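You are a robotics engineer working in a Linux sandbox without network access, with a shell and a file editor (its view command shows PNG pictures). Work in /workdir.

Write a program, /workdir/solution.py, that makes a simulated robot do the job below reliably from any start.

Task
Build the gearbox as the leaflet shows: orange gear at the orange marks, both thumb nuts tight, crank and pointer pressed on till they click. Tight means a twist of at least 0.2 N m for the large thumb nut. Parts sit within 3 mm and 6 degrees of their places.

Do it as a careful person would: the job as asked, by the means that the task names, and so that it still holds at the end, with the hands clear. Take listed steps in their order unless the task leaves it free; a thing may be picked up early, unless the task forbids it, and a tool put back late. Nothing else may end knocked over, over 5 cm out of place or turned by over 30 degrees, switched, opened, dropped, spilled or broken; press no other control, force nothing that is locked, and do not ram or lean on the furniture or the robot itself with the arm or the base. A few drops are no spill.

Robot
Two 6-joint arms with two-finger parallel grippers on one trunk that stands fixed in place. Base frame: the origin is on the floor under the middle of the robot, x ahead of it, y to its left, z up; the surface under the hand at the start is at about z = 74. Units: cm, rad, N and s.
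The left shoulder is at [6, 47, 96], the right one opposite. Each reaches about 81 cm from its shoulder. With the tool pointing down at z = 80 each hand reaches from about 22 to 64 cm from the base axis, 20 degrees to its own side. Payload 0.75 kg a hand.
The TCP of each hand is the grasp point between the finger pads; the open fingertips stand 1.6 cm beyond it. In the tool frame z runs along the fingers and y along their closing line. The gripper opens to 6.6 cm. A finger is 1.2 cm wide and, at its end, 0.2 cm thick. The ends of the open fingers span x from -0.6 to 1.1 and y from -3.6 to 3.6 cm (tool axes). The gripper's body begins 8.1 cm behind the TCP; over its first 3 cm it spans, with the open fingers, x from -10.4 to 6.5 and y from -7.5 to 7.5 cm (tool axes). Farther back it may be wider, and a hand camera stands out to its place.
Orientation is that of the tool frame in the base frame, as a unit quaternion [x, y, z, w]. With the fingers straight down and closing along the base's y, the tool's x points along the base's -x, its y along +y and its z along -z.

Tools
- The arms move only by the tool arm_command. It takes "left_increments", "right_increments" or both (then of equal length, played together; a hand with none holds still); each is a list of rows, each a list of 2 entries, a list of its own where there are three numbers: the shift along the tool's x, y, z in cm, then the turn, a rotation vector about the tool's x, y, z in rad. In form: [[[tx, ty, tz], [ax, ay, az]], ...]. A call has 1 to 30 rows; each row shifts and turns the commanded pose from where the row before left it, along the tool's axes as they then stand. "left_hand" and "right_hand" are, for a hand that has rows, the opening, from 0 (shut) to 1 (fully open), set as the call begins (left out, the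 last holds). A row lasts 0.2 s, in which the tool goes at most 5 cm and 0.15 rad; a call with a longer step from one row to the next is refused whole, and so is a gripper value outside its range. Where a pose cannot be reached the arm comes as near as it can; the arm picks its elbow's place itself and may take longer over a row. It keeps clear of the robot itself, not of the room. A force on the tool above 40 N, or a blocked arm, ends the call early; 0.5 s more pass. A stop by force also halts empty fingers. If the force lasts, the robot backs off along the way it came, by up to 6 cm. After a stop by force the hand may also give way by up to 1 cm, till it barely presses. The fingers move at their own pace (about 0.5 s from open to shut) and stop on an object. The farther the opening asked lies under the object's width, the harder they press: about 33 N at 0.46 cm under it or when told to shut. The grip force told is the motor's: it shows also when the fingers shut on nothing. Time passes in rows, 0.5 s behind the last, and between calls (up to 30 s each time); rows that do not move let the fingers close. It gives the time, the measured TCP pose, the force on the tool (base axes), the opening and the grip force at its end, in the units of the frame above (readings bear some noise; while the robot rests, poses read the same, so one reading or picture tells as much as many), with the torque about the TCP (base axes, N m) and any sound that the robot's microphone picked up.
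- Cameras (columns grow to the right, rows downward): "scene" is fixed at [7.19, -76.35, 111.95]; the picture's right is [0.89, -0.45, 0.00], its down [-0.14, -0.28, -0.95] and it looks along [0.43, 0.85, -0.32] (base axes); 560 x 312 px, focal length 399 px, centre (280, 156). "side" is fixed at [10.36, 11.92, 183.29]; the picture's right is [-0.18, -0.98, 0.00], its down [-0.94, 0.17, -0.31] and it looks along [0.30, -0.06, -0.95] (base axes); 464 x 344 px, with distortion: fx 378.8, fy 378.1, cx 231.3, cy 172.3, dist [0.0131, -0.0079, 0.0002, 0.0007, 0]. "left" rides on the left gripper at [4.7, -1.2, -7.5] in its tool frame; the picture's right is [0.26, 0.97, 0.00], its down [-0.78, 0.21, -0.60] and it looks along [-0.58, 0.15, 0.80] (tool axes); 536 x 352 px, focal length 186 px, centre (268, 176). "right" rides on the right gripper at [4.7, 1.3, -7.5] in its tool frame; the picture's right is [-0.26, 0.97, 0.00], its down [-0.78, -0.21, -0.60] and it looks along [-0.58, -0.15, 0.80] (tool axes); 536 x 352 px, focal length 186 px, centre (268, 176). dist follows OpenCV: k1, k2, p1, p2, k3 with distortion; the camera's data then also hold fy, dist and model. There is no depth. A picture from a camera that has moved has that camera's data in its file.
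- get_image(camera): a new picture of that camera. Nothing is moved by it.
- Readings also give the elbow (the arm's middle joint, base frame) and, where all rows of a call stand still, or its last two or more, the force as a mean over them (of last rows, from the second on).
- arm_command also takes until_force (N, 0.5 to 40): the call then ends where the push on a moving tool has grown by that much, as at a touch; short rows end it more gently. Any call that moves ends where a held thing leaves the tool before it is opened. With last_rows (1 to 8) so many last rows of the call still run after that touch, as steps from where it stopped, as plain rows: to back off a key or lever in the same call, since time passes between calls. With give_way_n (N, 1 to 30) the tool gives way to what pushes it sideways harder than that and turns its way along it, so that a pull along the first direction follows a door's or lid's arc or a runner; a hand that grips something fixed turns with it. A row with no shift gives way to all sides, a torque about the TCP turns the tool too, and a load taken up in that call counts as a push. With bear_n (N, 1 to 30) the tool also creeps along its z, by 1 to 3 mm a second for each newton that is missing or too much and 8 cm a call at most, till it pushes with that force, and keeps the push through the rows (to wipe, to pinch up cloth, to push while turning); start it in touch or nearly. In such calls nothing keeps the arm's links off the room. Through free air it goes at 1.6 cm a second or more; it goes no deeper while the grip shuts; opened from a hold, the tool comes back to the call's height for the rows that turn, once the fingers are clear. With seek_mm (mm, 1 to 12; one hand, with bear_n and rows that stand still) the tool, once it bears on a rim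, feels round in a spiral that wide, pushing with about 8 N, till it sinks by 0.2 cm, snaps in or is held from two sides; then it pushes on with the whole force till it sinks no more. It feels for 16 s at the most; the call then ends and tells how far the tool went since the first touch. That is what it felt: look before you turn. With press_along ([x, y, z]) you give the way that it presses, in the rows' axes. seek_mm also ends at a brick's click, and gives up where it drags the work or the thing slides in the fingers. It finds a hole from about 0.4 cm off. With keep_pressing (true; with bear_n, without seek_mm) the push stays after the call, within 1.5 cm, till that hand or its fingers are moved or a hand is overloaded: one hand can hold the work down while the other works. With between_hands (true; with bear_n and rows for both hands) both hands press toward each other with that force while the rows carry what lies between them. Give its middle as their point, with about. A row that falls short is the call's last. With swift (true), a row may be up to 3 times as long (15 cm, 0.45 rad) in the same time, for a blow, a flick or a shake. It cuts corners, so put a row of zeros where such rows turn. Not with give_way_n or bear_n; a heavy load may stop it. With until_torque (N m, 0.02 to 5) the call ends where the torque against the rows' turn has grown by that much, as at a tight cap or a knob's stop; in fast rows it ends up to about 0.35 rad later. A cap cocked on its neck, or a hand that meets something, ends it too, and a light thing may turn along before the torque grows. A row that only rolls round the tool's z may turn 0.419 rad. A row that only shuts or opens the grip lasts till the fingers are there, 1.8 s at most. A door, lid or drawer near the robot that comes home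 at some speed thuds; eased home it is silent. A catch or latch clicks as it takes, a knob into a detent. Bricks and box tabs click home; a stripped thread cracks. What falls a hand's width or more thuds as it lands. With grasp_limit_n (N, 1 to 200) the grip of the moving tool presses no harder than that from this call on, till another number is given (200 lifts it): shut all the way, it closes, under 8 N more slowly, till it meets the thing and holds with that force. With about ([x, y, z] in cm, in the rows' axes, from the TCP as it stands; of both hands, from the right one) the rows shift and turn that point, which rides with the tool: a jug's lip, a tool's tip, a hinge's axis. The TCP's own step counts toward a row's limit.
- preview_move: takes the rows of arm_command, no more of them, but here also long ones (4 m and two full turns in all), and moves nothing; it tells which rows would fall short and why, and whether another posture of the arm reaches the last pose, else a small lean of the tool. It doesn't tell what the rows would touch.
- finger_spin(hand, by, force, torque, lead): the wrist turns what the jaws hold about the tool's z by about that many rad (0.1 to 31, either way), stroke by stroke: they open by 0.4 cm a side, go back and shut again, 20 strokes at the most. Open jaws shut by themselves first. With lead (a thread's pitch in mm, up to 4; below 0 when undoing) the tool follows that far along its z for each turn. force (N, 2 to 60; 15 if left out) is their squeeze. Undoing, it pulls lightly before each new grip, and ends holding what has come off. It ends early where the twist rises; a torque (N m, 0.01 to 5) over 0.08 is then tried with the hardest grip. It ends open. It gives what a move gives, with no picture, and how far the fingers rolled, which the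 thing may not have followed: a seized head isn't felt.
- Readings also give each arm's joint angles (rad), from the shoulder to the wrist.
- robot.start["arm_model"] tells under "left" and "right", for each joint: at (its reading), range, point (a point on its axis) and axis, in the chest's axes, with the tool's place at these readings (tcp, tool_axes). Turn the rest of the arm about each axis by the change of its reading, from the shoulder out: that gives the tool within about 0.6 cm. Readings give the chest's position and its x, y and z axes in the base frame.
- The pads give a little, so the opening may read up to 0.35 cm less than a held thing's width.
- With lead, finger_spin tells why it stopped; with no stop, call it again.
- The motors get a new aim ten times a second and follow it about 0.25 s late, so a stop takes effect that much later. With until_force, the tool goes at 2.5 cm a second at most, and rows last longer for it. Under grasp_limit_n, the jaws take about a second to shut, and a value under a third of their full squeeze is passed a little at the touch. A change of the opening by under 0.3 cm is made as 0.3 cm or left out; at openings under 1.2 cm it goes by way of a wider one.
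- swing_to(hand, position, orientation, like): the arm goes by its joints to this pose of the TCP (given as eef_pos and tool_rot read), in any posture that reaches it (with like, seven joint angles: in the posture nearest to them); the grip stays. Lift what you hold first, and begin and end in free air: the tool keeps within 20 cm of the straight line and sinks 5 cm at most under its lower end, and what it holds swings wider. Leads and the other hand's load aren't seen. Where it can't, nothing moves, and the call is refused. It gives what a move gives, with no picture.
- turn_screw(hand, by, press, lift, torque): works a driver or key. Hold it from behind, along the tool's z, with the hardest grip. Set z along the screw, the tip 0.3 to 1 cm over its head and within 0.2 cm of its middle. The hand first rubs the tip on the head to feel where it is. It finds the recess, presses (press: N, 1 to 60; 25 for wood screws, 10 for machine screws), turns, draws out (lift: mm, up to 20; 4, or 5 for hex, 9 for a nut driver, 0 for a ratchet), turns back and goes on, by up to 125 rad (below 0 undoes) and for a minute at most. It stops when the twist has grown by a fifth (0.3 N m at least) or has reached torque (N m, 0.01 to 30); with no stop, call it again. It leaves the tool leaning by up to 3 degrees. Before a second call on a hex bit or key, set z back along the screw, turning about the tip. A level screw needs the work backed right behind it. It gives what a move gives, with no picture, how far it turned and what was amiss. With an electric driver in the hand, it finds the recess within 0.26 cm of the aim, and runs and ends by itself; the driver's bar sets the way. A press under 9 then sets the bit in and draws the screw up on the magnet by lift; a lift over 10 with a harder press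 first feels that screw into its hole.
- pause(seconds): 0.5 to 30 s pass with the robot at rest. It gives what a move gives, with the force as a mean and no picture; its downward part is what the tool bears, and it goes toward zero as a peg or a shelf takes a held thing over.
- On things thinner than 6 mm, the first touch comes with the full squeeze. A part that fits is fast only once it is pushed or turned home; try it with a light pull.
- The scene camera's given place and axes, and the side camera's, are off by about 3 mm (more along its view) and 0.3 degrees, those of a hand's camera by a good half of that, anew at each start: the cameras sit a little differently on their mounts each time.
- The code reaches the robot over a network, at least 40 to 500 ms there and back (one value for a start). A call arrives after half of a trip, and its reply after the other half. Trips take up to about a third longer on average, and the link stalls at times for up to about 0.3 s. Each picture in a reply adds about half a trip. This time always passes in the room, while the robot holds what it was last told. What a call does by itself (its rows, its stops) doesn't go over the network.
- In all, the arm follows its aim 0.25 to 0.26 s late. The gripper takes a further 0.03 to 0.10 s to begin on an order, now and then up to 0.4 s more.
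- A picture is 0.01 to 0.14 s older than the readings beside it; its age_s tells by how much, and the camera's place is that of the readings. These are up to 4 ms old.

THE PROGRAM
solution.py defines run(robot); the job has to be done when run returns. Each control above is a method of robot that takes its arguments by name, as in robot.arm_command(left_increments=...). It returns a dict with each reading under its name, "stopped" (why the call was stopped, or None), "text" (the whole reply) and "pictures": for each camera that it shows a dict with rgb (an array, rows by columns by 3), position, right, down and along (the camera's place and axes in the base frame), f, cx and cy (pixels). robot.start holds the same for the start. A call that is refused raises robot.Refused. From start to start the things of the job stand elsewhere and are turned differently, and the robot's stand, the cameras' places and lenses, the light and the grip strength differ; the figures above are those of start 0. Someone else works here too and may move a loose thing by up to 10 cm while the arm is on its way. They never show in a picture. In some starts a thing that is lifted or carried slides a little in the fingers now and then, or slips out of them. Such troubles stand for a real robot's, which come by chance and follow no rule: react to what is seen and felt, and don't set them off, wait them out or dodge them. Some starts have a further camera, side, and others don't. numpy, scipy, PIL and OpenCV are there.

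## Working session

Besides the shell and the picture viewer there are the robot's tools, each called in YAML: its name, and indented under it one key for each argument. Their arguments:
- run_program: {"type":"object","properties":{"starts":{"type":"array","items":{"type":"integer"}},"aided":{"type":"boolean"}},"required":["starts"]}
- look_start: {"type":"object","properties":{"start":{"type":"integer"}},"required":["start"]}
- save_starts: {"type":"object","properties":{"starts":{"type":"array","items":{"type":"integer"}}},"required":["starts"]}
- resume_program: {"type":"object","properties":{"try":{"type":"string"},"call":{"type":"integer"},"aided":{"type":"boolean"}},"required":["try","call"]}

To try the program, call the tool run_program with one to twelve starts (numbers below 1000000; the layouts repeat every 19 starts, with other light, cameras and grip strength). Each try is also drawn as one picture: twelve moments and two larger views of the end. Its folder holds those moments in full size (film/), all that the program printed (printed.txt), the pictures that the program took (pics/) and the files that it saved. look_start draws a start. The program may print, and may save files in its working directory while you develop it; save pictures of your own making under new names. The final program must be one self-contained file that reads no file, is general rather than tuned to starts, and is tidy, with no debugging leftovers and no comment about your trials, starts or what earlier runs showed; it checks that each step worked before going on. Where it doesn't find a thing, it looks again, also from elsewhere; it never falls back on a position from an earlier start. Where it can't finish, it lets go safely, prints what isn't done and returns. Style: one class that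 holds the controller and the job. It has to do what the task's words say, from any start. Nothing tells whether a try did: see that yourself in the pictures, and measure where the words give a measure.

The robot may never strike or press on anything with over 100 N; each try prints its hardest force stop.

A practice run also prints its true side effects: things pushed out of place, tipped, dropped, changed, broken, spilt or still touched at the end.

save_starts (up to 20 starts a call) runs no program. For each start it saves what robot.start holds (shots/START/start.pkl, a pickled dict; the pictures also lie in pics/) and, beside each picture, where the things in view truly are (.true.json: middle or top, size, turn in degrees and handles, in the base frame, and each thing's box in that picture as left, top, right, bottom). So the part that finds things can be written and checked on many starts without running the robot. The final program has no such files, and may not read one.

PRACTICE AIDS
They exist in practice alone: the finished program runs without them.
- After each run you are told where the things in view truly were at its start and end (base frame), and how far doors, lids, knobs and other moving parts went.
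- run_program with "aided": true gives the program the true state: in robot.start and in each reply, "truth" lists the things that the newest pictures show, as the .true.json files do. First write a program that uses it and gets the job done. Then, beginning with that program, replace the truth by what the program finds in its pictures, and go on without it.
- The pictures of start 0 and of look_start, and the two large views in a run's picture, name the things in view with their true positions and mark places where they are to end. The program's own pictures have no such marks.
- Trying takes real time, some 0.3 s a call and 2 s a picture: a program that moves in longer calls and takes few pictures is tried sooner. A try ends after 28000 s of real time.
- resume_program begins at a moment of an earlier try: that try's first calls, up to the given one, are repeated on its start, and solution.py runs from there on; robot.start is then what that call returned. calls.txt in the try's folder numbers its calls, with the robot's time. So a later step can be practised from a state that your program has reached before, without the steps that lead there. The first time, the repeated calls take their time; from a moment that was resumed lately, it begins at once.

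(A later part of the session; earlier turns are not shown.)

```bash
cd /workdir; cat src/c_core.py src/d_motion.py
```

```text
# ---------------------------------------------------------------- the controller

JOINT_OFFSET = np.array([.015, .012, .014, .04, .022, .05])
JOINT_WANDER = np.array([.002, .002, .003, .006, .005, .006])
NO_PUSH = np.zeros(3)
REGRIP = 2.5
AREA = np.array([[17, -62], [90, 82]])
GRID = np.mgrid[AREA[0, 0]:AREA[1, 0], AREA[0, 1]:AREA[1, 1], TABLE:TABLE + 1].reshape(3, -1).T
BASE_SHIFTS = np.array([frame([.4 * x, .4 * y, 0], about_z(.03 * angle)) for x, y, angle in product((0, -1, 1, -2, 2), repeat=3)])
BRIDGE_SHIFTS = np.array([frame([x, 0, 0]) for x in np.r_[0, np.arange(-3, 3.1, .3)]])
SIDES = ((.7, .3), (-.3, .3), (.2, 0), (1.1, .5))


def unseen(part, level=.4):
    """Whether the last picture should have shown a part and didn't."""
    return part.support is not None and part.support < level


def tool_for(target, held, like=None):
    """The tool pose that brings a part held so to the target; with like, the part may spin to keep the tool so."""
    if like is None:
        return target @ inverse(held)
    rot = aligning(like @ held[:3, 2], target[:3, 2]) @ like
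    return frame(target[:3, 3] - rot @ held[:3, 3], rot)


def cheapest_way(cost):
    """The cost and the (grip, place) pairs of the cheapest way from place 0 to place 1, in up to four grips."""
    reached, steps, best = np.r_[0, np.full(cost.shape[1] - 1, np.inf)], [], (np.inf, [])
    for count in range(4):
        taken = reached + cost
        put = taken.min(1)[:, None] + cost + REGRIP * (count > 0)
        steps.append((taken.argmin(1), put.argmin(0)))
        reached = put.min(0)
        if reached[1] < best[0]:
            way, place = [], 1
            for source, by in reversed(steps):
                way = [(by[place], source[by[place]]), (by[place], place)] + way
                place = source[by[place]]
            best = reached[1], way
        reached[:2] = np.inf
    return best


def apart(found, distance):
    """Those of the findings that don't lie near an earlier one."""
    return [one for k, one in enumerate(found) if all(np.linalg.norm((one.centre - other.centre)[:2]) > distance for other in found[:k])]


class Setback(Exception):
    """Something went wrong that another attempt may put right."""


class Unfinished(Exception):
    """A step could not be done."""


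class GearboxBuilder:
    """Builds the gearbox with two soft arms.

    One Kalman filter holds the poses of all parts, the errors of the joints and the mounts of the hand cameras.
    Every picture corrects it by the parts' outlines, and every move is aimed with it.
    """

    def __init__(self, robot):
        self.robot = robot
        self.cov = np.zeros((0, 0))
        self.things = []
        self.hands = [self.new_hand(name) for name in ('left', 'right')]
        self.base = self.new_part('base', base_shape())
        bearing, sleeve, nut = bearing_shape(), sleeve_shape(), nut_shape()
        self.gears = [self.new_part(f'{colour} gear', gear_shape(colour, *more)) for colour, *more in (
            ('orange', 10, 1.68, 9.3, False), ('blue', 22, 1.74, 7.7, True),
            ('yellow', 22, 2.74, 7.7, True), ('green', 22, 3.74, 9.3, False))]
        self.pointer = self.new_part('pointer', pointer_shape())
        self.crank = self.new_part('crank', crank_shape())
        self.sleeves = [self.new_part('sleeve', sleeve) for _ in STUDS]
        self.bridge = self.new_part('bridge', bridge_shape())
        self.nuts = [self.new_part('thumb nut', nut) for _ in STUDS]
        self.bearings = [self.new_part('bearing', bearing) for _ in range(8)]
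        self.parts = [thing for thing in self.things if thing.shape]
        self.leaflet = None
        self.wood, self.paper = np.zeros((2, len(GRID)))
        self.reply = robot.start
        self.clicked = False
        self.takes, self.shunned, self.doubts = [], [], []

    # ------------------------------------------------------------ what is known

    def new_thing(self, name, sigmas, **more):
        at = slice(len(self.cov), len(self.cov) + len(sigmas))
        self.cov = block_diag(self.cov, np.diag(np.square(sigmas)))
        self.things.append(Record(**{'name': name, 'at': at, 'parent': None, 'pose': None, 'shape': None, **more}))
        return self.things[-1]

    def new_part(self, name, kind):
        return self.new_thing(name, np.zeros(6), shape=kind, seat=None, support=None, last=None)

    def new_hand(self, name):
        start = self.robot.start
        shoulder = np.add(start['arm_model'][name]['point'][1], np.round(start['chest position'], 1))
        hand = self.new_thing(name, np.r_[JOINT_OFFSET, JOINT_WANDER], shoulder=shoulder, side=np.sign(shoulder[1]),
                              error=np.zeros(12), held=None, joints=None, gain=np.ones(3), bias=np.zeros(6), push=NO_PUSH, synced=False, parked=False)
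        self.read(hand, start)
        hand.command = links(shoulder, hand.joints)[0]
        picture = start['pictures'][name]
        axes = Rotation.from_matrix(np.array([picture[key] for key in ('right', 'down', 'along')]).T).as_matrix()
        hand.camera = self.new_thing('camera', [.15, .15, .2, .004, .004, .004], parent=hand,
                                     pose=inverse(hand.command) @ frame(picture['position'], axes))
        return hand

    def read(self, hand, reply):
        pose = frame(reply[f'{hand.name}_eef_pos'], Rotation.from_quat(reply[f'{hand.name}_tool_rot']).as_matrix())
        self.set_joints(hand, joints_for(hand.shoulder, pose)[0])
        hand.opening = reply[f'{hand.name}_opening']
        hand.force = np.array(reply.get(f'{hand.name}_mean force', reply[f'{hand.name}_wrist_force']))
        hand.twist = reply[f'{hand.name}_torque'][2]

    def set_joints(self, hand, joints):
        """The joints' passing errors fade as the arm moves on."""
        if hand.joints is not None:
            kept = math.exp(-np.linalg.norm(joints - hand.joints))
            at = slice(hand.at.start + 6, hand.at.stop)
            hand.error[6:] *= kept
            self.cov[at] *= kept
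            self.cov[:, at] *= kept
            self.cov[at, at] += np.diag(JOINT_WANDER ** 2 * (1 - kept ** 2))
        hand.joints = joints

    def pose_of(self, thing):
        if hasattr(thing, 'joints'):
            return links(thing.shoulder, thing.joints + thing.error[:6] + thing.error[6:])[0]
        return thing.pose if thing.parent is None else self.pose_of(thing.parent) @ thing.pose

    def jacobian(self, thing):
        """The twist of a thing about the origin for a change of each number in the filter."""
        if thing is None:
            return np.zeros((6, len(self.cov)))
        out = self.jacobian(thing.parent)
        if hasattr(thing, 'joints'):
            _, points, axes = links(thing.shoulder, thing.joints + thing.error[:6] + thing.error[6:])
            out[:, thing.at] = np.tile(np.c_[np.cross(points, axes), axes].T, 2)
        elif thing.at is not None:
            axes = np.eye(3) if thing.parent is None else self.pose_of(thing.parent)[:3, :3]
            out[:, thing.at] = lever(self.pose_of(thing)[:3, 3], axes)
        return out

    def change(self, step):
        for thing in self.things:
            part = step[thing.at]
            if hasattr(thing, 'joints'):
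                thing.error += part
            elif thing.pose is not None and part.any():
                thing.pose = frame(thing.pose[:3, 3] + part[:3], turn(part[3:]) @ thing.pose[:3, :3])

    def loosen(self, thing, sigmas, about=None):
        """Allows for a thing having shifted, and turned about a point, by about so much, in its parent's frame."""
        spread = lever(np.zeros(3) if about is None else about - thing.pose[:3, 3], np.eye(3)) * sigmas
        self.cov[thing.at, thing.at] += spread @ spread.T

    def assume(self, thing, pose, sigmas, parent=None):
        """Forgets what was known of a thing and takes it to be at a pose in its parent's frame."""
        thing.pose, thing.parent = pose, parent
        self.cov[thing.at] = self.cov[:, thing.at] = 0
        self.loosen(thing, sigmas)

    def attach(self, thing, parent, sigmas):
        """From now on the thing rides with this parent."""
        pose = self.pose_of(thing)
        carrier = np.eye(4) if parent is None else self.pose_of(parent)
        rows = np.linalg.solve(lever(pose[:3, 3], carrier[:3, :3]), self.jacobian(thing) - self.jacobian(parent))
        self.cov[thing.at] = rows @ self.cov
        self.cov[:, thing.at] = self.cov @ rows.T
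        thing.pose, thing.parent = inverse(carrier) @ pose, parent
        self.loosen(thing, sigmas)

    def pin(self, thing, other, pose, sigmas, axes):
        """Takes as measured that a thing stands to another as it would at this pose; the sigmas are in the given axes."""
        now = self.pose_of(thing)
        rows = np.linalg.solve(lever(now[:3, 3], axes), self.jacobian(thing) - self.jacobian(other))
        miss = np.r_[(pose - now)[:3, 3] @ axes, turn_vector(pose[:3, :3] @ now[:3, :3].T) @ axes]
        gain = self.cov @ rows.T @ np.linalg.inv(rows @ self.cov @ rows.T + np.diag(np.square(sigmas)))
        self.change(gain @ miss)
        self.cov -= gain @ rows @ self.cov

    # ------------------------------------------------------------ seeing

    def photograph(self, hand):
        picture = self.robot.get_image(camera=hand.name)['pictures'][hand.name]
        rgb = picture['rgb'][:int(picture['cy'] + .4 * picture['f'])]
        gain = wood_gain(rgb)
        if gain is not None:
            hand.gain = gain
        view = Record(hand=hand, joints=hand.joints, camera=self.pose_of(hand.camera), rgb=(rgb * hand.gain).astype(np.float32),
                      f=picture['f'], centre=np.array([picture['cx'], picture['cy']]) - .5)
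        view.maps = colour_maps(view.rgb)
        view.masks = colour_masks(view)
        covered = np.zeros(rgb.shape[:2], np.uint8)
        for part in finger(-1, hand.opening) + finger(1, hand.opening):
            fill(covered, hull(view, apply(inverse(hand.camera.pose), part.points))[1])
        view.free = 255 - cv2.dilate(covered, np.ones((7, 7), np.uint8))
        return view

    def in_view(self, view, farthest=45.):
        to_camera = inverse(view.camera)
        found = []
        for part in self.parts:
            if part.pose is not None:
                centre = apply(to_camera @ self.pose_of(part), part.shape.centre)
                if -part.shape.radius < centre[2] and np.linalg.norm(centre) < farthest + part.shape.radius:
                    pixels = project(view, apply(to_camera @ self.pose_of(part), part.shape.points))
                    if (pixels.max(0) > 0).all() and (pixels.min(0) < view.free.shape[::-1]).all():
                        found.append(part)
        return found

    def visible_outline(self, view, thing, others):
        camera, pose = self.pose_of(view.hand.camera), self.pose_of(thing)
        samples = outline(view, thing.shape.edges, inverse(camera) @ pose)
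        points, eye = apply(pose, samples.points), camera[:3, 3]
        rays = (points - eye) / np.linalg.norm(points - eye, axis=1)[:, None]
        keep = np.ones(len(points), bool)
        for other in others:
            to_other = inverse(self.pose_of(other))
            toward = apply(inverse(to_other), other.shape.centre) - eye
            near = toward @ toward - (rays @ toward) ** 2 < (other.shape.radius + .3) ** 2
            solids = [part for part in other.shape.bulk if other is not thing or part.colour is None]
            if near.any() and (other is not thing or thing is self.base):
                keep[near] &= ~hidden(solids, apply(to_other, eye), apply(to_other, points[near]), .12)
        return select(samples, keep)

    def match_teeth(self, view, gear):
        """Spins a gear's model so that its teeth lie where the picture has them."""
        teeth = gear.shape.teeth
        angles = np.arange(8 * teeth.count) * np.pi / (4 * teeth.count)
        points = np.c_[ring(teeth.radius, count=len(angles)), np.full(len(angles), teeth.level)]
        pixels = project(view, apply(inverse(self.pose_of(view.hand.camera)) @ self.pose_of(gear), points))[None]
        free = (pick(view.free, pixels)[0] > 200) & (pixels[0] > 0).all(1)
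        level = pick(view.maps[gear.shape.colour], pixels)[0]
        level = (level - sum(np.roll(level, k) for k in range(-4, 4)) / 8) * free
        wave = level @ np.exp(1j * teeth.count * angles)
        if abs(wave) > 2:
            gear.pose = spun(gear.pose, np.angle(wave) / teeth.count)
            axis = gear.pose[:3, 2]
            self.cov[gear.at, gear.at][3:, 3:] += np.outer(axis, axis) * (.5 / teeth.count) ** 2

    def edge_rows(self, view, thing, samples, share, farthest=24):
        """How far the picture's edges lie from a thing's outline, and how a twist of the thing moves that."""
        camera = self.pose_of(view.hand.camera)
        points = apply(self.pose_of(thing), samples.points)
        seen = apply(inverse(camera), points)
        slope = np.c_[samples.normals, -(samples.normals * seen[:, :2]).sum(1) / seen[:, 2]]
        slope = view.f / seen[:, 2:] * slope @ camera[:3, :3].T
        rows = np.c_[slope, np.cross(points, slope)]
        relative = self.jacobian(thing) - self.jacobian(view.hand.camera)
        spread = np.sqrt(np.maximum(((rows @ (relative @ self.cov @ relative.T)) * rows).sum(1), 0))
        reach = int(max(3, share * min(2.5 * np.percentile(spread, 80), farthest)))
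        found, clear = find_edges(view, project(view, seen), samples.normals, samples.colours, reach)
        return Record(rows=rows, relative=relative, found=found, clear=clear > .14, sigmas=samples.sigmas, reach=reach)

    def correct(self, view, things, farthest=24):
        """Fits the things' outlines to the picture; each thing's support tells how much of its outline was found."""
        others, total, samples, gain = self.in_view(view), np.zeros(len(self.cov)), {}, None
        for thing in things:
            thing.support = None
        for stage, share in enumerate((1, .5, .25, .1, 0)):
            fits = []
            for thing in things:
                if stage in (0, 2):
                    if thing.shape.teeth:
                        self.match_teeth(view, thing)
                    samples[id(thing)] = self.visible_outline(view, thing, others)
                if len(samples[id(thing)].points) >= (40 if thing is self.base else 14):
                    fit = self.edge_rows(view, thing, samples[id(thing)], share, farthest)
                    if stage >= 3:
                        thing.support = np.mean(fit.clear & (np.abs(fit.found) < 1.2 + .3 * fit.sigmas))
                    if stage < 3 or thing.support > .4:
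                        fits.append(fit)
            step, gain = self.solve(fits, total)
            self.change(step)
            total += step
        if gain is not None:
            self.cov -= gain @ self.cov
            self.cov = (self.cov + self.cov.T) / 2
        view.camera = self.pose_of(view.hand.camera)

    def solve(self, fits, total):
        """One robust step of the filter, given how far it has gone from its prior, and the filter's gain."""
        if not fits:
            return -total, None
        relative = np.vstack([fit.relative for fit in fits])
        spread = self.cov @ relative.T
        step = np.zeros(len(total))
        for _ in range(3):
            weights, pulls = [], []
            for fit in fits:
                scale = fit.sigmas * max(.6, fit.reach / 4)
                miss = (fit.found - fit.rows @ (fit.relative @ step)) / scale
                weight = fit.clear / scale ** 2 / (1 + miss ** 2) / max(1, len(scale) / 30)
                swell = fit.rows.T @ weight / (weight.sum() + 1 / .25 ** 2)
                weights.append(fit.rows.T @ (fit.rows * weight[:, None]) - np.outer(swell, fit.rows.T @ weight))
                pulls.append(fit.rows.T @ (weight * fit.found) - swell * (weight @ fit.found))
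            weight = block_diag(*weights)
            blend = spread @ np.linalg.inv(np.eye(len(weight)) + weight @ relative @ spread)
            step = blend @ (np.concatenate(pulls) + weight @ relative @ total) - total
        return step, blend @ weight @ relative

    def fit_mount(self, hand):
        """Finds how the camera sits on the hand, from the fingertips against the brighter of two backgrounds."""
        view = self.photograph(hand)
        first = self.robot.start['pictures'][hand.name]['rgb'][:len(view.rgb)]
        view.rgb = np.maximum(view.rgb, first * hand.gain).astype(np.float32)
        view.maps, view.free = colour_maps(view.rgb), np.full_like(view.free, 255)
        tips, total = Record(parent=hand, pose=np.eye(4), at=None), np.zeros(len(self.cov))
        for share in (1.3, .7, .4, .2, 0):
            samples = outline(view, [finger(side, hand.opening)[0] for side in (-1, 1)], inverse(hand.camera.pose))
            step, gain = self.solve([self.edge_rows(view, tips, select(samples, samples.points[:, 2] > -.8), share)], total)
            self.change(step)
            total += step
        self.cov -= gain @ self.cov

    def refit(self, view, part, poses, margin=0.):
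        """Starts the fit of a part's outline from the likeliest of some poses. True if that beats the first by a margin."""
        others, scores = self.in_view(view), []
        for part.pose in poses:
            scores.append(outline_match(view, self.visible_outline(view, part, others), inverse(view.camera) @ self.pose_of(part), 7))
        best = np.argmax(scores) if max(scores) > scores[0] + margin else 0
        part.pose = poses[best]
        return best > 0

    def look(self, hand):
        """Corrects the filter by a new picture; the base and the bridge are sought farther off where they fit badly."""
        view = self.photograph(hand)
        self.cov[hand.at, hand.at][6:, 6:] += np.diag(np.square(.25 * JOINT_WANDER))
        for part in self.parts:
            part.support = None
        self.correct(view, self.in_view(view, 32.))
        for part, level, shifts, sigmas in ((self.base, .45, BASE_SHIFTS, [.2, .2, 0, 0, 0, .02]),
                                            (self.bridge, .7, BRIDGE_SHIFTS, [.2, .2, .2, 0, 0, .02])):
            if part.seat is None and unseen(part, level) and self.refit(view, part, part.pose @ shifts, .1):
                self.loosen(part, sigmas)
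                self.correct(view, self.in_view(view, 32.))
        return view

    # ------------------------------------------------------------ moving

    def call(self, tool, **arguments):
        self.reply = getattr(self.robot, tool)(**arguments)
        for hand in self.hands:
            self.read(hand, self.reply)
        self.clicked |= any(sound in str(self.reply.get('heard')) for sound in ('click', 'snap'))
        return self.reply

    def sync(self, hand):
        """Sets the commanded pose outright, in free air, so that it is known again."""
        try:
            reply = self.call('swing_to', hand=hand.name, position=hand.command[:3, 3].tolist(),
                              orientation=Rotation.from_matrix(hand.command[:3, :3]).as_quat().tolist(),
                              like=list(self.reply[f'{hand.name}_joint angles']))
            hand.synced = not reply['stopped']
        except self.robot.Refused:
            hand.synced = False

    def send(self, hand, poses, opening=None, **options):
        """Plays the poses as the hand's commands, in rows rounded as the robot takes them. True if all were played."""
        rows = []
        for pose in poses:
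            step = inverse(hand.command) @ pose
            count = int(max(np.linalg.norm(step[:3, 3]) / 4.8, np.linalg.norm(turn_vector(step[:3, :3])) / .145)) + 1
            for left in range(count, 0, -1):
                step = inverse(hand.command) @ pose
                shift, vector = (step[:3, 3] / left).round(2), (turn_vector(step[:3, :3]) / left).round(4)
                rows.append([shift.tolist(), vector.tolist()])
                hand.command = hand.command @ frame(shift, turn(vector))
        if opening is not None:
            options[f'{hand.name}_hand'] = min(1., opening / WIDEST)
        hand.parked = False
        for first in range(0, len(rows), 30):
            reply = self.call('arm_command', **{f'{hand.name}_increments': rows[first:first + 30]}, **options)
            if reply['stopped'] or 'out of reach' in reply['text']:
                hand.command = links(hand.shoulder, hand.joints - sag(hand.shoulder, hand.joints, NO_PUSH))[0]
                hand.synced = False
                if hand.held and 'left the tool' in (reply['stopped'] or ''):
                    self.dropped(hand)
                return False
        return True

    def follow(self, hand, path, opening=None, push=NO_PUSH, free=False, **options):
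        """Leads the joints along true joint angles, each command ahead by its joint's sag and friction.

        The fingertips' push (N) changes to the new one on the way.
        From moves through free air, what the model of the joints misses is learnt, and a command gone astray is noticed.
        """
        path = np.array(path) - hand.error[:6] - hand.error[6:]
        mark, way = hand.joints - sag(hand.shoulder, hand.joints, hand.push), np.zeros(6)
        poses = [] if opening is None else [hand.command]
        for row, q in enumerate(path):
            bend = sag(hand.shoulder, q, hand.push + (push - hand.push) * (row + 1) / len(path))
            aim = q - bend
            moved = np.abs(aim - mark) > 7e-4
            way[moved], mark[moved] = np.sign(aim - mark)[moved], aim[moved]
            poses.append(links(hand.shoulder, aim - hand.bias + way * (FRICTION + LOAD_FRICTION * np.abs(bend)))[0])
        done = self.send(hand, poses, opening, **options)
        if done and free and hand.synced and not hand.push.any():
            hand.bias += .06 * np.clip(hand.joints - path[-1], -.005, .005) * np.abs(way)
            miss = inverse(links(hand.shoulder, path[-1])[0]) @ links(hand.shoulder, hand.joints)[0]
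            hand.synced = np.linalg.norm(miss[:3, 3]) < .8 and np.linalg.norm(turn_vector(miss[:3, :3])) < .028
        hand.push = push * done
        return done

    def lean(self, hand, push, rows=4):
        """Changes the fingertips' push where they are."""
        return self.follow(hand, [hand.joints + hand.error[:6] + hand.error[6:]] * rows, push=push)

    def give(self, hand):
        """How far the fingertips yield to a push on something below them, in cm for each newton."""
        bent = [links(hand.shoulder, hand.joints + sag(hand.shoulder, hand.joints, push))[0] for push in (-UP, NO_PUSH)]
        return apply(bent[0], FINGERTIP)[2] - apply(bent[1], FINGERTIP)[2]

    def line(self, hand, start, goal, speed, about=np.zeros(3)):
        """Joint angles, one set a row, that take a point on the tool straight from one pose to another."""
        vector = turn_vector(goal[:3, :3] @ start[:3, :3].T)
        first, last = apply(start, about), apply(goal, about)
        count = int(max(np.linalg.norm(last - first), 18 * np.linalg.norm(vector)) / (.2 * speed) * 1.3) + 2
        poses = []
        for share in np.sin(np.arange(1, count + 1) / count * np.pi / 2):
            rot = turn(vector * share) @ start[:3, :3]
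            poses.append(frame(first + share * (last - first) - rot @ about, rot))
        return list(joints_for(hand.shoulder, np.array(poses), STRETCH + .6)[0])

    def move(self, hand, goal, speed=5., **options):
        return self.follow(hand, self.line(hand, self.pose_of(hand), goal, speed), **options)

    def rise(self, hand, height, speed=4.):
        return self.move(hand, shifted(self.pose_of(hand), height * UP), speed)

    def set_jaws(self, hand, opening, **options):
        self.send(hand, [hand.command], opening, **options)

    def clear_pose(self, hand, pose):
        """The pose, raised over all that stands on the table and drawn back from the leaflet."""
        points = np.vstack([FINGERTIP] + [part.points for part in HAND_BODY[:3]])
        if hand.held:
            points = np.vstack([points, apply(hand.held.pose, hand.held.shape.points)])
        floor = TABLE + (12.8 if self.pointer.seat is None else 15.)
        pose = shifted(pose, UP * max(0, floor - apply(pose, points)[:, 2].min()))
        if self.leaflet is not None:
            along, up, out = apply(inverse(self.leaflet) @ pose, points).T
            beside = np.maximum(np.abs(along) - LEAFLET[0] / 2 - 2, 0) + np.maximum(up - LEAFLET[1] - 2, 0)
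            pose = shifted(pose, self.leaflet[:3, 2] * max(0, (3 - 2 * beside - out).max()))
        return pose

    def travel(self, hand, goal, opening=None, tries=2):
        """Goes up, across and down to the goal, with the other arm out of the way."""
        for other in self.hands:
            if other is not hand and not other.parked and abs(goal[1, 3]) < 40:
                self.park(other)
        start = self.pose_of(hand)
        top, end = self.clear_pose(hand, start), self.clear_pose(hand, goal)
        path = self.line(hand, start, shifted(start, UP * (top[2, 3] - start[2, 3])), 12.) if top[2, 3] > start[2, 3] + .1 else []
        if path and (not hand.synced or opening is not None and abs(opening - hand.opening) > .5):
            if not self.follow(hand, path):
                return False
            path = []
        if not hand.synced:
            self.sync(hand)
        first, last = (joints_for(hand.shoulder, pose, STRETCH)[0] for pose in (top, end))
        count = int(np.max(np.abs(last - first) / [.06, .07, .09, .11, .11, .13]) * 1.2) + 2
        for share in np.arange(1, count + 1) / count:
            pose = links(hand.shoulder, first + (last - first) * (share - .4 * np.sin(2 * np.pi * share) / np.pi))[0]
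            path.append(joints_for(hand.shoulder, self.clear_pose(hand, pose), STRETCH)[0])
        done = self.follow(hand, path + self.line(hand, end, goal, 10.), opening, free=True)
        return done if hand.synced or not done or tries == 1 else self.travel(hand, goal, opening, tries - 1)

    def park(self, hand):
        hand.parked = self.travel(hand, frame([hand.shoulder[0] + 24, hand.side * 44, TABLE + 24], leaning(-.15 * hand.side, 0)))

    def viewing(self, hand, target, distance, heading=0., tilt=0.):
        """A tool pose that has the target in the clear part of the picture, from a heading beside the arm's own."""
        x, y = (target - hand.shoulder)[:2]
        poses, leans = [], np.arange(-.45, .95, .05)
        for lean in leans:
            rot = leaning(math.atan2(y, x) + heading * hand.side, lean)
            sight = rot @ hand.camera.pose[:3, :3] @ [0, -.4, .92]
            poses.append(frame(target - distance * sight - rot @ hand.camera.pose[:3, 3], rot))
        q, reach = joints_for(hand.shoulder, np.array(poses))
        awkward = np.maximum(np.abs(reach - 44) - 13, 0) + 20 * np.maximum(q[:, 4] - 2, 0)
        return poses[np.argmin(awkward + np.abs(leans - tilt))]
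```

```bash
cd /workdir; cat src/e_find.py
```

```text
    # ------------------------------------------------------------ finding

    def ground(self, view, pixel, level):
        """Where a pixel's ray meets a level."""
        camera = view.camera
        ray = camera[:3, :3] @ np.r_[(pixel - view.centre) / view.f, 1]
        return camera[:3, 3] + ray * (level - camera[2, 3]) / min(ray[2], -1e-3)

    def known_pixels(self, view, without=None):
        """For each pixel the number of the colour that known parts should give it."""
        out = np.zeros(view.free.shape, np.uint8)
        for part in self.in_view(view, 70.):
            if without is None or without is not part and without is not part.parent:
                drawn = paint(view, part.shape.looks, inverse(view.camera) @ self.pose_of(part), out.shape)
                out[drawn > 0] = drawn[drawn > 0]
        return out

    def in_range(self, view, place):
        """Whether a place is over the table, not behind the leaflet, and seen near and steeply enough to tell things apart."""
        ray = view.camera[:3, 3] - place
        if self.leaflet is not None:
            eye, point = apply(inverse(self.leaflet), [view.camera[:3, 3], place])
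            if point[2] < 0 < eye[2] and abs(eye[0] + (point - eye)[0] * eye[2] / (eye - point)[2]) < LEAFLET[0] / 2 + 2:
                return False
        return np.linalg.norm(ray) < min(46, 1.75 * ray[2]) and (AREA[0] < place[:2]).all() and (place[:2] < AREA[1]).all()

    def blobs(self, view, kind):
        """Windows on the patches of a part's colour that no known part accounts for; notes which pixels can tell."""
        known = self.known_pixels(view, self.base if kind is self.base.shape else None)
        view.usable = (view.free > 0) & ~grown((known > 0) & ((known != COLOURS.index('dark')) | (kind.colour == 'dark')), 3)
        for colour in {'yellow', 'green', 'blue', 'orange', 'white' if kind is self.base.shape else 'blue'}:
            if all(part.shows != colour for part in kind.looks):
                view.usable &= ~view.masks[colour][0]
        floor = view.masks['wood'][0] | view.masks['pale' if kind.colour in ('dark', 'white') else 'grey'][0] | grown(known, 2)
        found = []
        for mask in view.masks[kind.colour]:
            mask = mask & view.usable
            joined = cv2.morphologyEx(mask.astype(np.uint8), cv2.MORPH_CLOSE if kind.colour == 'seal' else cv2.MORPH_OPEN, np.ones((2, 2)))
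            _, labels, boxes, middles = cv2.connectedComponentsWithStats(joined)
            for label in np.flatnonzero(boxes[1:, 4] > 25) + 1:
                place = self.ground(view, middles[label], kind.level + .7)
                seen = apply(inverse(view.camera), place)
                size = 2 * kind.radius * view.f / seen[2]
                if not (self.in_range(view, place) and .25 < boxes[label, 2:4].max() / size < 2.4):
                    continue
                blob = filled(grown(labels == label, 1) & mask, kind.colour == 'seal') & view.usable
                around = grown(blob, 6) & ~grown(blob, 3) & (view.free > 0)
                if floor[around].sum() < .55 * around.sum():
                    continue
                width = min(1.1 * boxes[label, 2:4].max() + size, 700)
                zoom, corner = 90 / width, middles[label] - width / 2
                cut = lambda picture: cv2.warpAffine(picture.astype(np.float32), np.c_[zoom * np.eye(2), (.5 - corner) * zoom - .5], (90, 90))
                others = {COLOURS.index(part.shows): cut(view.masks[part.shows][0]) for part in kind.looks
                          if part.shows not in (None, kind.colour)}
                found.append(Record(view=view, corner=corner, zoom=zoom, mask=cut(blob), usable=cut(view.usable) > .5, others=others,
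                                    place=place, pixel=middles[label], middle=middle_of(cut(blob)),
                                    whole=(view.free[grown(blob, 2)] > 0).all() and not (blob[0].any() or blob[:, [0, -1]].any())))
        return found

    def likeness(self, kind, blob, pose):
        """How well a part at a pose covers a blob, and how far the blob's middle lies from that of its picture."""
        drawn = paint(blob.view, kind.looks, inverse(blob.view.camera) @ pose, blob.mask.shape, blob.corner, blob.zoom)
        own = drawn == COLOURS.index(kind.colour)
        seen = own & blob.usable
        if not seen.any():
            return 0., np.zeros(2)
        both = blob.mask[seen].sum()
        value = both / (max(seen.sum(), .6 * own.sum()) + blob.mask.sum() - both)
        for number, mask in blob.others.items():
            patch = (drawn == number) & blob.usable
            value *= .7 + .3 * (mask[patch].sum() + 3) / (patch.sum() + 5)
        return value, (blob.middle - middle_of(seen)) / blob.zoom

    def guesses(self, kind, blob):
        """For each way that a part can lie, the two poses that look most like a blob."""
        found, steps = [], 48 if kind.radius > 8 else 20
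        for number, rest in enumerate(kind.rests):
            trials = []
            for step in range(1 if abs(rest[2, 2]) > .99 and not kind.symmetry else steps // (kind.symmetry or 1)):
                pose = self.resting(kind, about_z(2 * np.pi * step / steps) @ rest, blob.place, kind.level)
                for _ in range(3):
                    value, miss = self.likeness(kind, blob, pose)
                    pose = shifted(pose, blob.place - self.ground(blob.view, blob.pixel - miss, kind.level + .7))
                    if value < .1:
                        break
                trials.append(Record(value=value - .05 * (number > 0), pose=pose, centre=apply(pose, kind.centre),
                                     upright=number == 0, view=blob.view))
            found += sorted(trials, key=lambda trial: -trial.value)[:2]
        return sorted(found, key=lambda trial: -trial.value)

    def candidates(self, views, kind):
        """Where the pictures show something like a part of this kind that isn't known, the likeliest first."""
        found = [self.guesses(kind, blob)[0] for view in views for blob in self.blobs(view, kind)]
        found, places = sorted((one for one in found if one.value > .45), key=lambda one: -one.value), []
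        for one in found:
            near = [place for place in places if np.linalg.norm((place.centre - one.centre)[:2]) < max(2.6, kind.radius)]
            if not near:
                one.values = {}
                places.append(one)
            (near or [one])[0].values.setdefault(id(one.view), one.value - .45)
        return sorted(places, key=lambda place: -sum(list(place.values.values())[:3]))

    def votes(self, kind, pose, views, slack):
        """For each picture that can tell, how well it shows the part at a pose or within the slack of it, and its blob."""
        found = []
        for view in views:
            to_camera = inverse(view.camera) @ pose
            centre = apply(to_camera, kind.centre)
            if centre[2] < 5:
                continue
            pixel, scale, trials = project(view, centre[None])[0], centre[2] / view.f, []
            for blob in view.blobs:
                if np.linalg.norm(blob.pixel - pixel) * scale < .8 * kind.radius + 2 * slack:
                    shift = view.camera[:3, :2] @ self.likeness(kind, blob, pose)[1] * scale
                    value = self.likeness(kind, blob, shifted(pose, shift))[0] * math.exp(-.15 * shift @ shift / slack ** 2)
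                    trials.append((value, blob))
            if trials:
                value, blob = max(trials, key=lambda trial: trial[0])
                found.append((max(value, .25), 1. if blob.whole else .4, blob))
            elif (pick(view.usable.view(np.uint8), project(view, apply(to_camera, kind.points[::7]))[None], 0) > 0).mean() > .9:
                found.append((.25, .5, None))
        return found

    def recognise(self, views, kind, slack):
        """The poses in which the pictures agree that a part of this kind lies that isn't known, the likeliest first."""
        for view in views:
            view.blobs = self.blobs(view, kind)

        def score(pose):
            votes = sorted(vote[:2] for vote in self.votes(kind, pose, views, slack))
            votes = np.array(votes[len(votes) > 2:] + [(.4, .2)])
            lowest = apply(pose, kind.points)[:, 2].min() - kind.level
            return votes[:, 0] @ votes[:, 1] / votes[:, 1].sum() - .06 * max(0, abs(lowest) - .3) ** 2 / slack

        ways = .2 * math.sqrt(kind.radius) * np.eye(3)[:2 if kind is self.base.shape else 3]
        slides = [lambda pose, size, way=way: shifted(pose, size * way) for way in ways]
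        turns = [lambda pose, size, axis=axis: turned(pose, size * axis, apply(pose, kind.centre)) for axis in .2 * np.eye(3)]
        left, found = sorted((blob for view in views for blob in view.blobs), key=lambda blob: (not blob.whole, blob.zoom)), []
        while left:
            starts = [(score(one.pose) - .03 * (not one.upright), one) for one in self.guesses(kind, left.pop(0)) if one.value > .35]
            trials = []
            for value, one in sorted(starts, key=lambda start: -start[0])[:4]:
                if value > max(.36, max(start[0] for start in starts) - .12):
                    value, pose = climb(score, one.pose, slides + turns[2:])
                    trials.append(Record(value=value - .03 * (not one.upright), pose=pose, rests=True))
                    if kind is not self.base.shape and .45 < value < .8:
                        value, pose = climb(score, pose, slides + turns)
                        trials.append(Record(value=value - .09, pose=pose, rests=False))
            best = max(trials, key=lambda trial: trial.value, default=None)
            if best and best.value > (.38 if kind is self.base.shape else .48):
                seen = [blob for value, _, blob in self.votes(kind, best.pose, views, slack) if value > .5]
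                best.centre, best.views = apply(best.pose, kind.centre), len(seen)
                found.append(best)
                if best.value > .62:
                    left = [blob for blob in left if not any(blob.view is other.view and np.linalg.norm(blob.pixel - other.pixel) < 8 for other in seen)]
        return apart(sorted(found, key=lambda one: -(one.value - .4) * min(one.views, 4) ** .5), max(2, .8 * kind.radius))

    def bores(self, view):
        """The round dark spots in a picture that could top a standing sleeve: their places, and how well its outline fits."""
        cell, size = .125, 560
        corner = np.r_[view.camera[:2, 3] - cell * size / 2, TABLE + 5.2]
        lens = np.array([[view.f, 0, view.centre[0]], [0, view.f, view.centre[1]], [0, 0, 1]])
        plane = lens @ (inverse(view.camera) @ frame(corner, cell * np.eye(3)))[:3, [0, 1, 3]]
        usable = (view.free > 0) & ~grown(self.known_pixels(view), 2) & view.masks['dull'][0]
        darkness, usable = (cv2.warpPerspective(picture.astype(np.float32), plane, (size, size), flags=cv2.WARP_INVERSE_MAP | cv2.INTER_LINEAR)
                            for picture in (view.maps['dark'], usable))
        rim = cv2.circle(np.zeros((11, 11), np.uint8), (5, 5), 5, 1)
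        depth = (cv2.blur(darkness, (5, 5)) - cv2.dilate(darkness, rim)) * (cv2.blur(usable, (5, 5)) > .6)
        rows, columns = np.nonzero((depth > .12) & (depth == cv2.dilate(depth, np.ones((9, 9), np.uint8))))
        found = []
        for place in corner + cell * np.c_[columns, rows, 0 * rows]:
            to_camera = inverse(view.camera) @ frame(place - 5 * UP)
            if self.in_range(view, place):
                value = outline_match(view, outline(view, self.sleeves[0].shape.edges[:1], to_camera, 1.5), to_camera, 3)
                found += [Record(place=place, value=value, eye=view.camera[:3, 3])] * bool(value > .4)
        return found

    def standing(self, views, kind, slack):
        """The poses in which the pictures agree that the bore of a standing sleeve shows, the likeliest first."""
        spots, found = [view.bores for view in views if kind is self.sleeves[0].shape], []
        for place in (spot.place for seen in spots for spot in seen):
            away = lambda spot: np.linalg.norm(spot.place - place)
            near = [spot for spot in (min(seen, key=away) for seen in spots if seen) if away(spot) < 3 * slack]
            rays = np.array([(spot.place - spot.eye) / np.linalg.norm(spot.place - spot.eye) for spot in near])
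            across = np.eye(3) - rays[:, None] * rays[..., None]
            gaps = np.array([spot.place - place for spot in near])[..., None]
            shift = np.linalg.solve(across.sum(0) + np.diag([0, 0, 2 * slack]), (across @ gaps).sum(0))
            agree = np.exp(-.5 * np.square(across @ (gaps - shift) / slack).sum((1, 2)))
            pose = frame(place + shift[:, 0] - 5 * UP)
            found.append(Record(value=agree @ [spot.value ** 2 for spot in near] - shift[2, 0] ** 2, views=len(near),
                                pose=pose, centre=apply(pose, kind.centre), rests=True))
        return apart(sorted((one for one in found if one.value > .3), key=lambda one: -one.value), 1.5)

    def sight(self, view, part, pose):
        """Takes a recognised pose as a rough measurement, and fits the outline from there."""
        ray = (pose - self.pose_of(view.hand.camera))[:3, 3]
        self.pin(part, view.hand.camera, pose, [.15, .15, 1., .1, .1, .05], aligning(UP, ray / np.linalg.norm(ray)))
        self.correct(view, [part], 5)

    def map_table(self, view):
        """Notes for each square centimetre of the table that is in sight whether it shows wood or something pale."""
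        seen = apply(inverse(view.camera), GRID)
        near = np.flatnonzero((seen[:, 2] > 5) & (np.linalg.norm(seen, axis=1) < 55))
        pixels = np.round(project(view, seen[near])).astype(int)
        inside = (pixels >= 0).all(1) & (pixels < view.free.shape[::-1]).all(1)
        near, (u, v) = near[inside], pixels[inside].T
        clear = (view.free[v, u] > 0) & ~grown(self.known_pixels(view), 3)[v, u]
        near, u, v = near[clear], u[clear], v[clear]
        self.wood[near] += .5 * (2. * view.masks['wood'][0][v, u] - 1 - self.wood[near])
        self.paper[near] += .5 * (view.masks['pale'][0][v, u] - self.paper[near])

    def on_table(self, values, points):
        """What a map of the table holds at these points."""
        cells = np.clip(np.round(points[..., :2] - AREA[0]).astype(int), 0, AREA[1] - AREA[0] - 1)
        return values.reshape(AREA[1] - AREA[0])[cells[..., 0], cells[..., 1]]

    def vacate(self, part):
        """Takes it that a part leaves bare table behind, unless its patch on the map is as large as a tray."""
        patches = cv2.connectedComponents((self.wood.reshape(AREA[1] - AREA[0]) < .4).astype(np.uint8))[1].ravel()
        for patch in set(self.on_table(patches, apply(self.pose_of(part), part.shape.cloud))) - {0}:
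            if np.sum(patches == patch) < 130:
                self.wood[patches == patch] = .6

    def find_leaflet(self):
        """Finds the leaflet's lower edge, behind the base, with wood before it and paper behind it."""
        along = np.arange(-20, 21, 2.)
        strips = [np.array([(x, y) for x in depths for y in ys]) for depths, ys in (
            ((-2, -1), along), ((1, 2), along), ((1, 2, 3), (-24, -23, 23, 24)))]
        places = self.pose_of(self.base)[:2, 3] + np.mgrid[10:34:.5, -18:18].reshape(2, -1).T
        best = 0.
        for heading in np.radians(np.arange(-40, 41, 2)):
            before, behind, beside = (places[:, None] + strip @ about_z(heading)[:2, :2].T for strip in strips)
            scores = self.on_table(self.wood, before).mean(1) + self.on_table(self.paper - self.wood, behind).mean(1) / 2
            scores += .3 * self.on_table(self.wood, beside).mean(1)
            if scores.max() > best:
                best, place, yaw = scores.max(), places[scores.argmax()], heading
        if best > .9:
            self.leaflet = frame([*place, TABLE], about_z(yaw) @ about_y(LEAFLET_LEAN) @ np.array([[0, 0, -1], [-1, 0, 0], [0, 1, 0]]))

    def face(self, hand, target, distance, heading=0., tilt=0.):
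        self.travel(hand, self.clear_pose(hand, self.viewing(hand, target, distance, heading, tilt)), None if hand.held else WIDEST)

    def view_of(self, hand, target, distance, heading=0., tilt=0.):
        for _ in range(2):
            self.face(hand, target, distance, heading, tilt)
            view = self.look(hand)
            if not self.base_moved(hand):
                break
        self.map_table(view)
        view.bores = self.bores(view)
        return view

    def look_again(self, hand, part):
        """Looks at a part on the base from another side, which tells its height from its distance."""
        place = self.pose_of(part)[:3, 3]
        sight = lambda pose: unit(apply(pose, hand.camera.pose[:3, 3]) - place)
        before = sight(self.pose_of(hand))
        ray = before @ self.pose_of(self.base)[:3, :3]
        self.cov[part.at, part.at][:3, :3] += np.outer(ray, ray) * .3 ** 2
        self.view_of(hand, place, 17., *min(SIDES, key=lambda side: sight(self.viewing(hand, place, 17., *side)) @ before))

    def base_moved(self, hand):
        """Makes sure of the base if the last picture didn't show it where it was, and tells whether that was needed."""
        if not unseen(self.base):
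            return False
        self.face(hand, self.base.pose[:3, 3], 28., .4)
        self.look(hand)
        if unseen(self.base, .55):
            self.may_have_moved(40.)
            self.find_base(hand)
        return True

    def find_base(self, hand):
        """Finds the base in this hand's pictures, however far it or the arm is from where it was thought to be."""
        spots = [] if self.base.pose is None else [self.base.pose[:2, 3]]
        for x, y in spots + [(47, 0), (52, 12), (40, 12), (40, -12), (52, -12), (30, 0)]:
            self.face(hand, np.array([x, y, TABLE]), 31., .6)
            view = self.photograph(hand)
            for found in self.recognise([view], self.base.shape, 1.)[:1]:
                if self.base.pose is None:
                    self.assume(self.base, found.pose, [4, 4, .01, .001, .001, .3])
                self.sight(view, self.base, found.pose)
                if (self.base.support or 0) > .6:
                    return
                self.may_have_moved(40.)
        raise Unfinished('the base was not found')

    def missing(self, kind=None):
        return [part for part in self.parts if part.pose is None and (kind is None or part.shape is kind)]

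    def lose(self, part):
        self.vacate(part)
        part.last, part.pose, part.parent, part.seat = apply(self.pose_of(part), part.shape.centre), None, None, None

    def inspect(self, kind, place, shift=0.):
        """Looks at a place closely from several sides, and takes over the parts of a kind that it recognises."""
        hand, views = self.hands[int(place[1] < 0)], []
        for heading, tilt in ((.6, .45), (-.6, .25), (0, -.15), (1.2, .55)):
            views.append(self.view_of(hand, place, 21., heading + .3 * shift, tilt - .2 * shift))
            if len(views) > 1 and self.adopt(views, kind, place):
                return

    def adopt(self, views, kind, place):
        """Takes over the parts of a kind that the pictures agree on. True if one of them is near the place."""
        found = [one for one in self.standing(views, kind, .35) if one.value > .65 and one.views > 1]
        found = found or [one for one in self.recognise(views, kind, .4) if one.value > .55 and one.views > 1]
        there = False
        for part, one in zip(self.missing(kind), found):
            tilt, supports = .03 if one.rests and not kind.teeth else .12, []
            self.assume(part, one.pose, [.25, .25, .25, tilt, tilt, .1])
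            for view in views:
                self.set_joints(view.hand, view.joints)
                self.correct(view, [part], 7)
                supports.append(.6 if part.support is None else part.support)
            part.found = one
            if min(one.value, .8) + np.mean(sorted(supports)[-2:]) < 1.25:
                part.pose = None
            there |= part.pose is not None and np.linalg.norm(one.centre - place) < kind.radius + 2
        return there

    def search(self, spots, views=(), shift=0.):
        """Takes pictures of spots on the table, each from a heading, and inspects what looks like a missing part."""
        views = list(views)
        for x, y, heading in spots:
            hand = self.hands[int(y < 0)]
            views.append(self.view_of(hand, np.array([x, y, TABLE]), 31., heading))
            del views[-1].maps, views[-1].rgb
        for kind in {id(part.shape): part.shape for part in self.missing()}.values():
            most = len(self.missing(kind)) + 3
            for place in self.standing(views, kind, .7)[:most] + self.candidates(views, kind)[:most]:
                known = [apply(self.pose_of(part), part.shape.centre) for part in self.parts if part.pose is not None]
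                if self.missing(kind) and np.linalg.norm(known - place.centre, axis=1).min() > 2:
                    self.inspect(kind, place.centre, shift)

    def survey(self, shift=0., views=()):
        spots = [(30, 8, .4), (46, 22, 0), (62, 22, 0), (66, 40, 0), (56, 58, .3), (45, 42, 0), (34, 58, .2), (24, 46, 0), (28, 32, .3)]
        self.search([(x + 5 * shift, y + 4 * shift if side > 0 else min(8 - y, -2) - 4 * shift, heading + .4 * shift)
                     for side in (1, -1) for x, y, heading in spots], views, shift)

    def find_lost(self):
        """Looks for the parts that have gone from their places, near these places."""
        for part in self.missing():
            for reach in (0, 9):
                if part.pose is None and part.last is not None:
                    x, y = np.clip(part.last[:2], (24, -55), (66, 65))
                    self.search([(x - reach, y, .5), (x + reach, y, -.3), (x, y - reach, 0), (x, y + reach, .5)][:4 if reach else 2])
            part.last = None

    def get_ready(self):
        """Learns how the cameras and joints sit, and where the base, the leaflet and the parts are."""
        views = []
        for hand in self.hands:
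            self.park(hand)
            self.fit_mount(hand)
        for hand in self.hands[::-1]:
            self.find_base(hand)
            place = self.base.pose[:3, 3].copy()
            for ahead, distance, heading, tilt in ((14, 31, .6, .35), (0, 25, .9, .1), (0, 25, 0, 0), (0, 25, .5, .6)):
                views.append(self.view_of(hand, place + [ahead, 0, 0], distance, heading, tilt))
                del views[-1].maps, views[-1].rgb
                if ahead:
                    self.find_leaflet()
        self.survey(views=views)
        self.find_leaflet()
```

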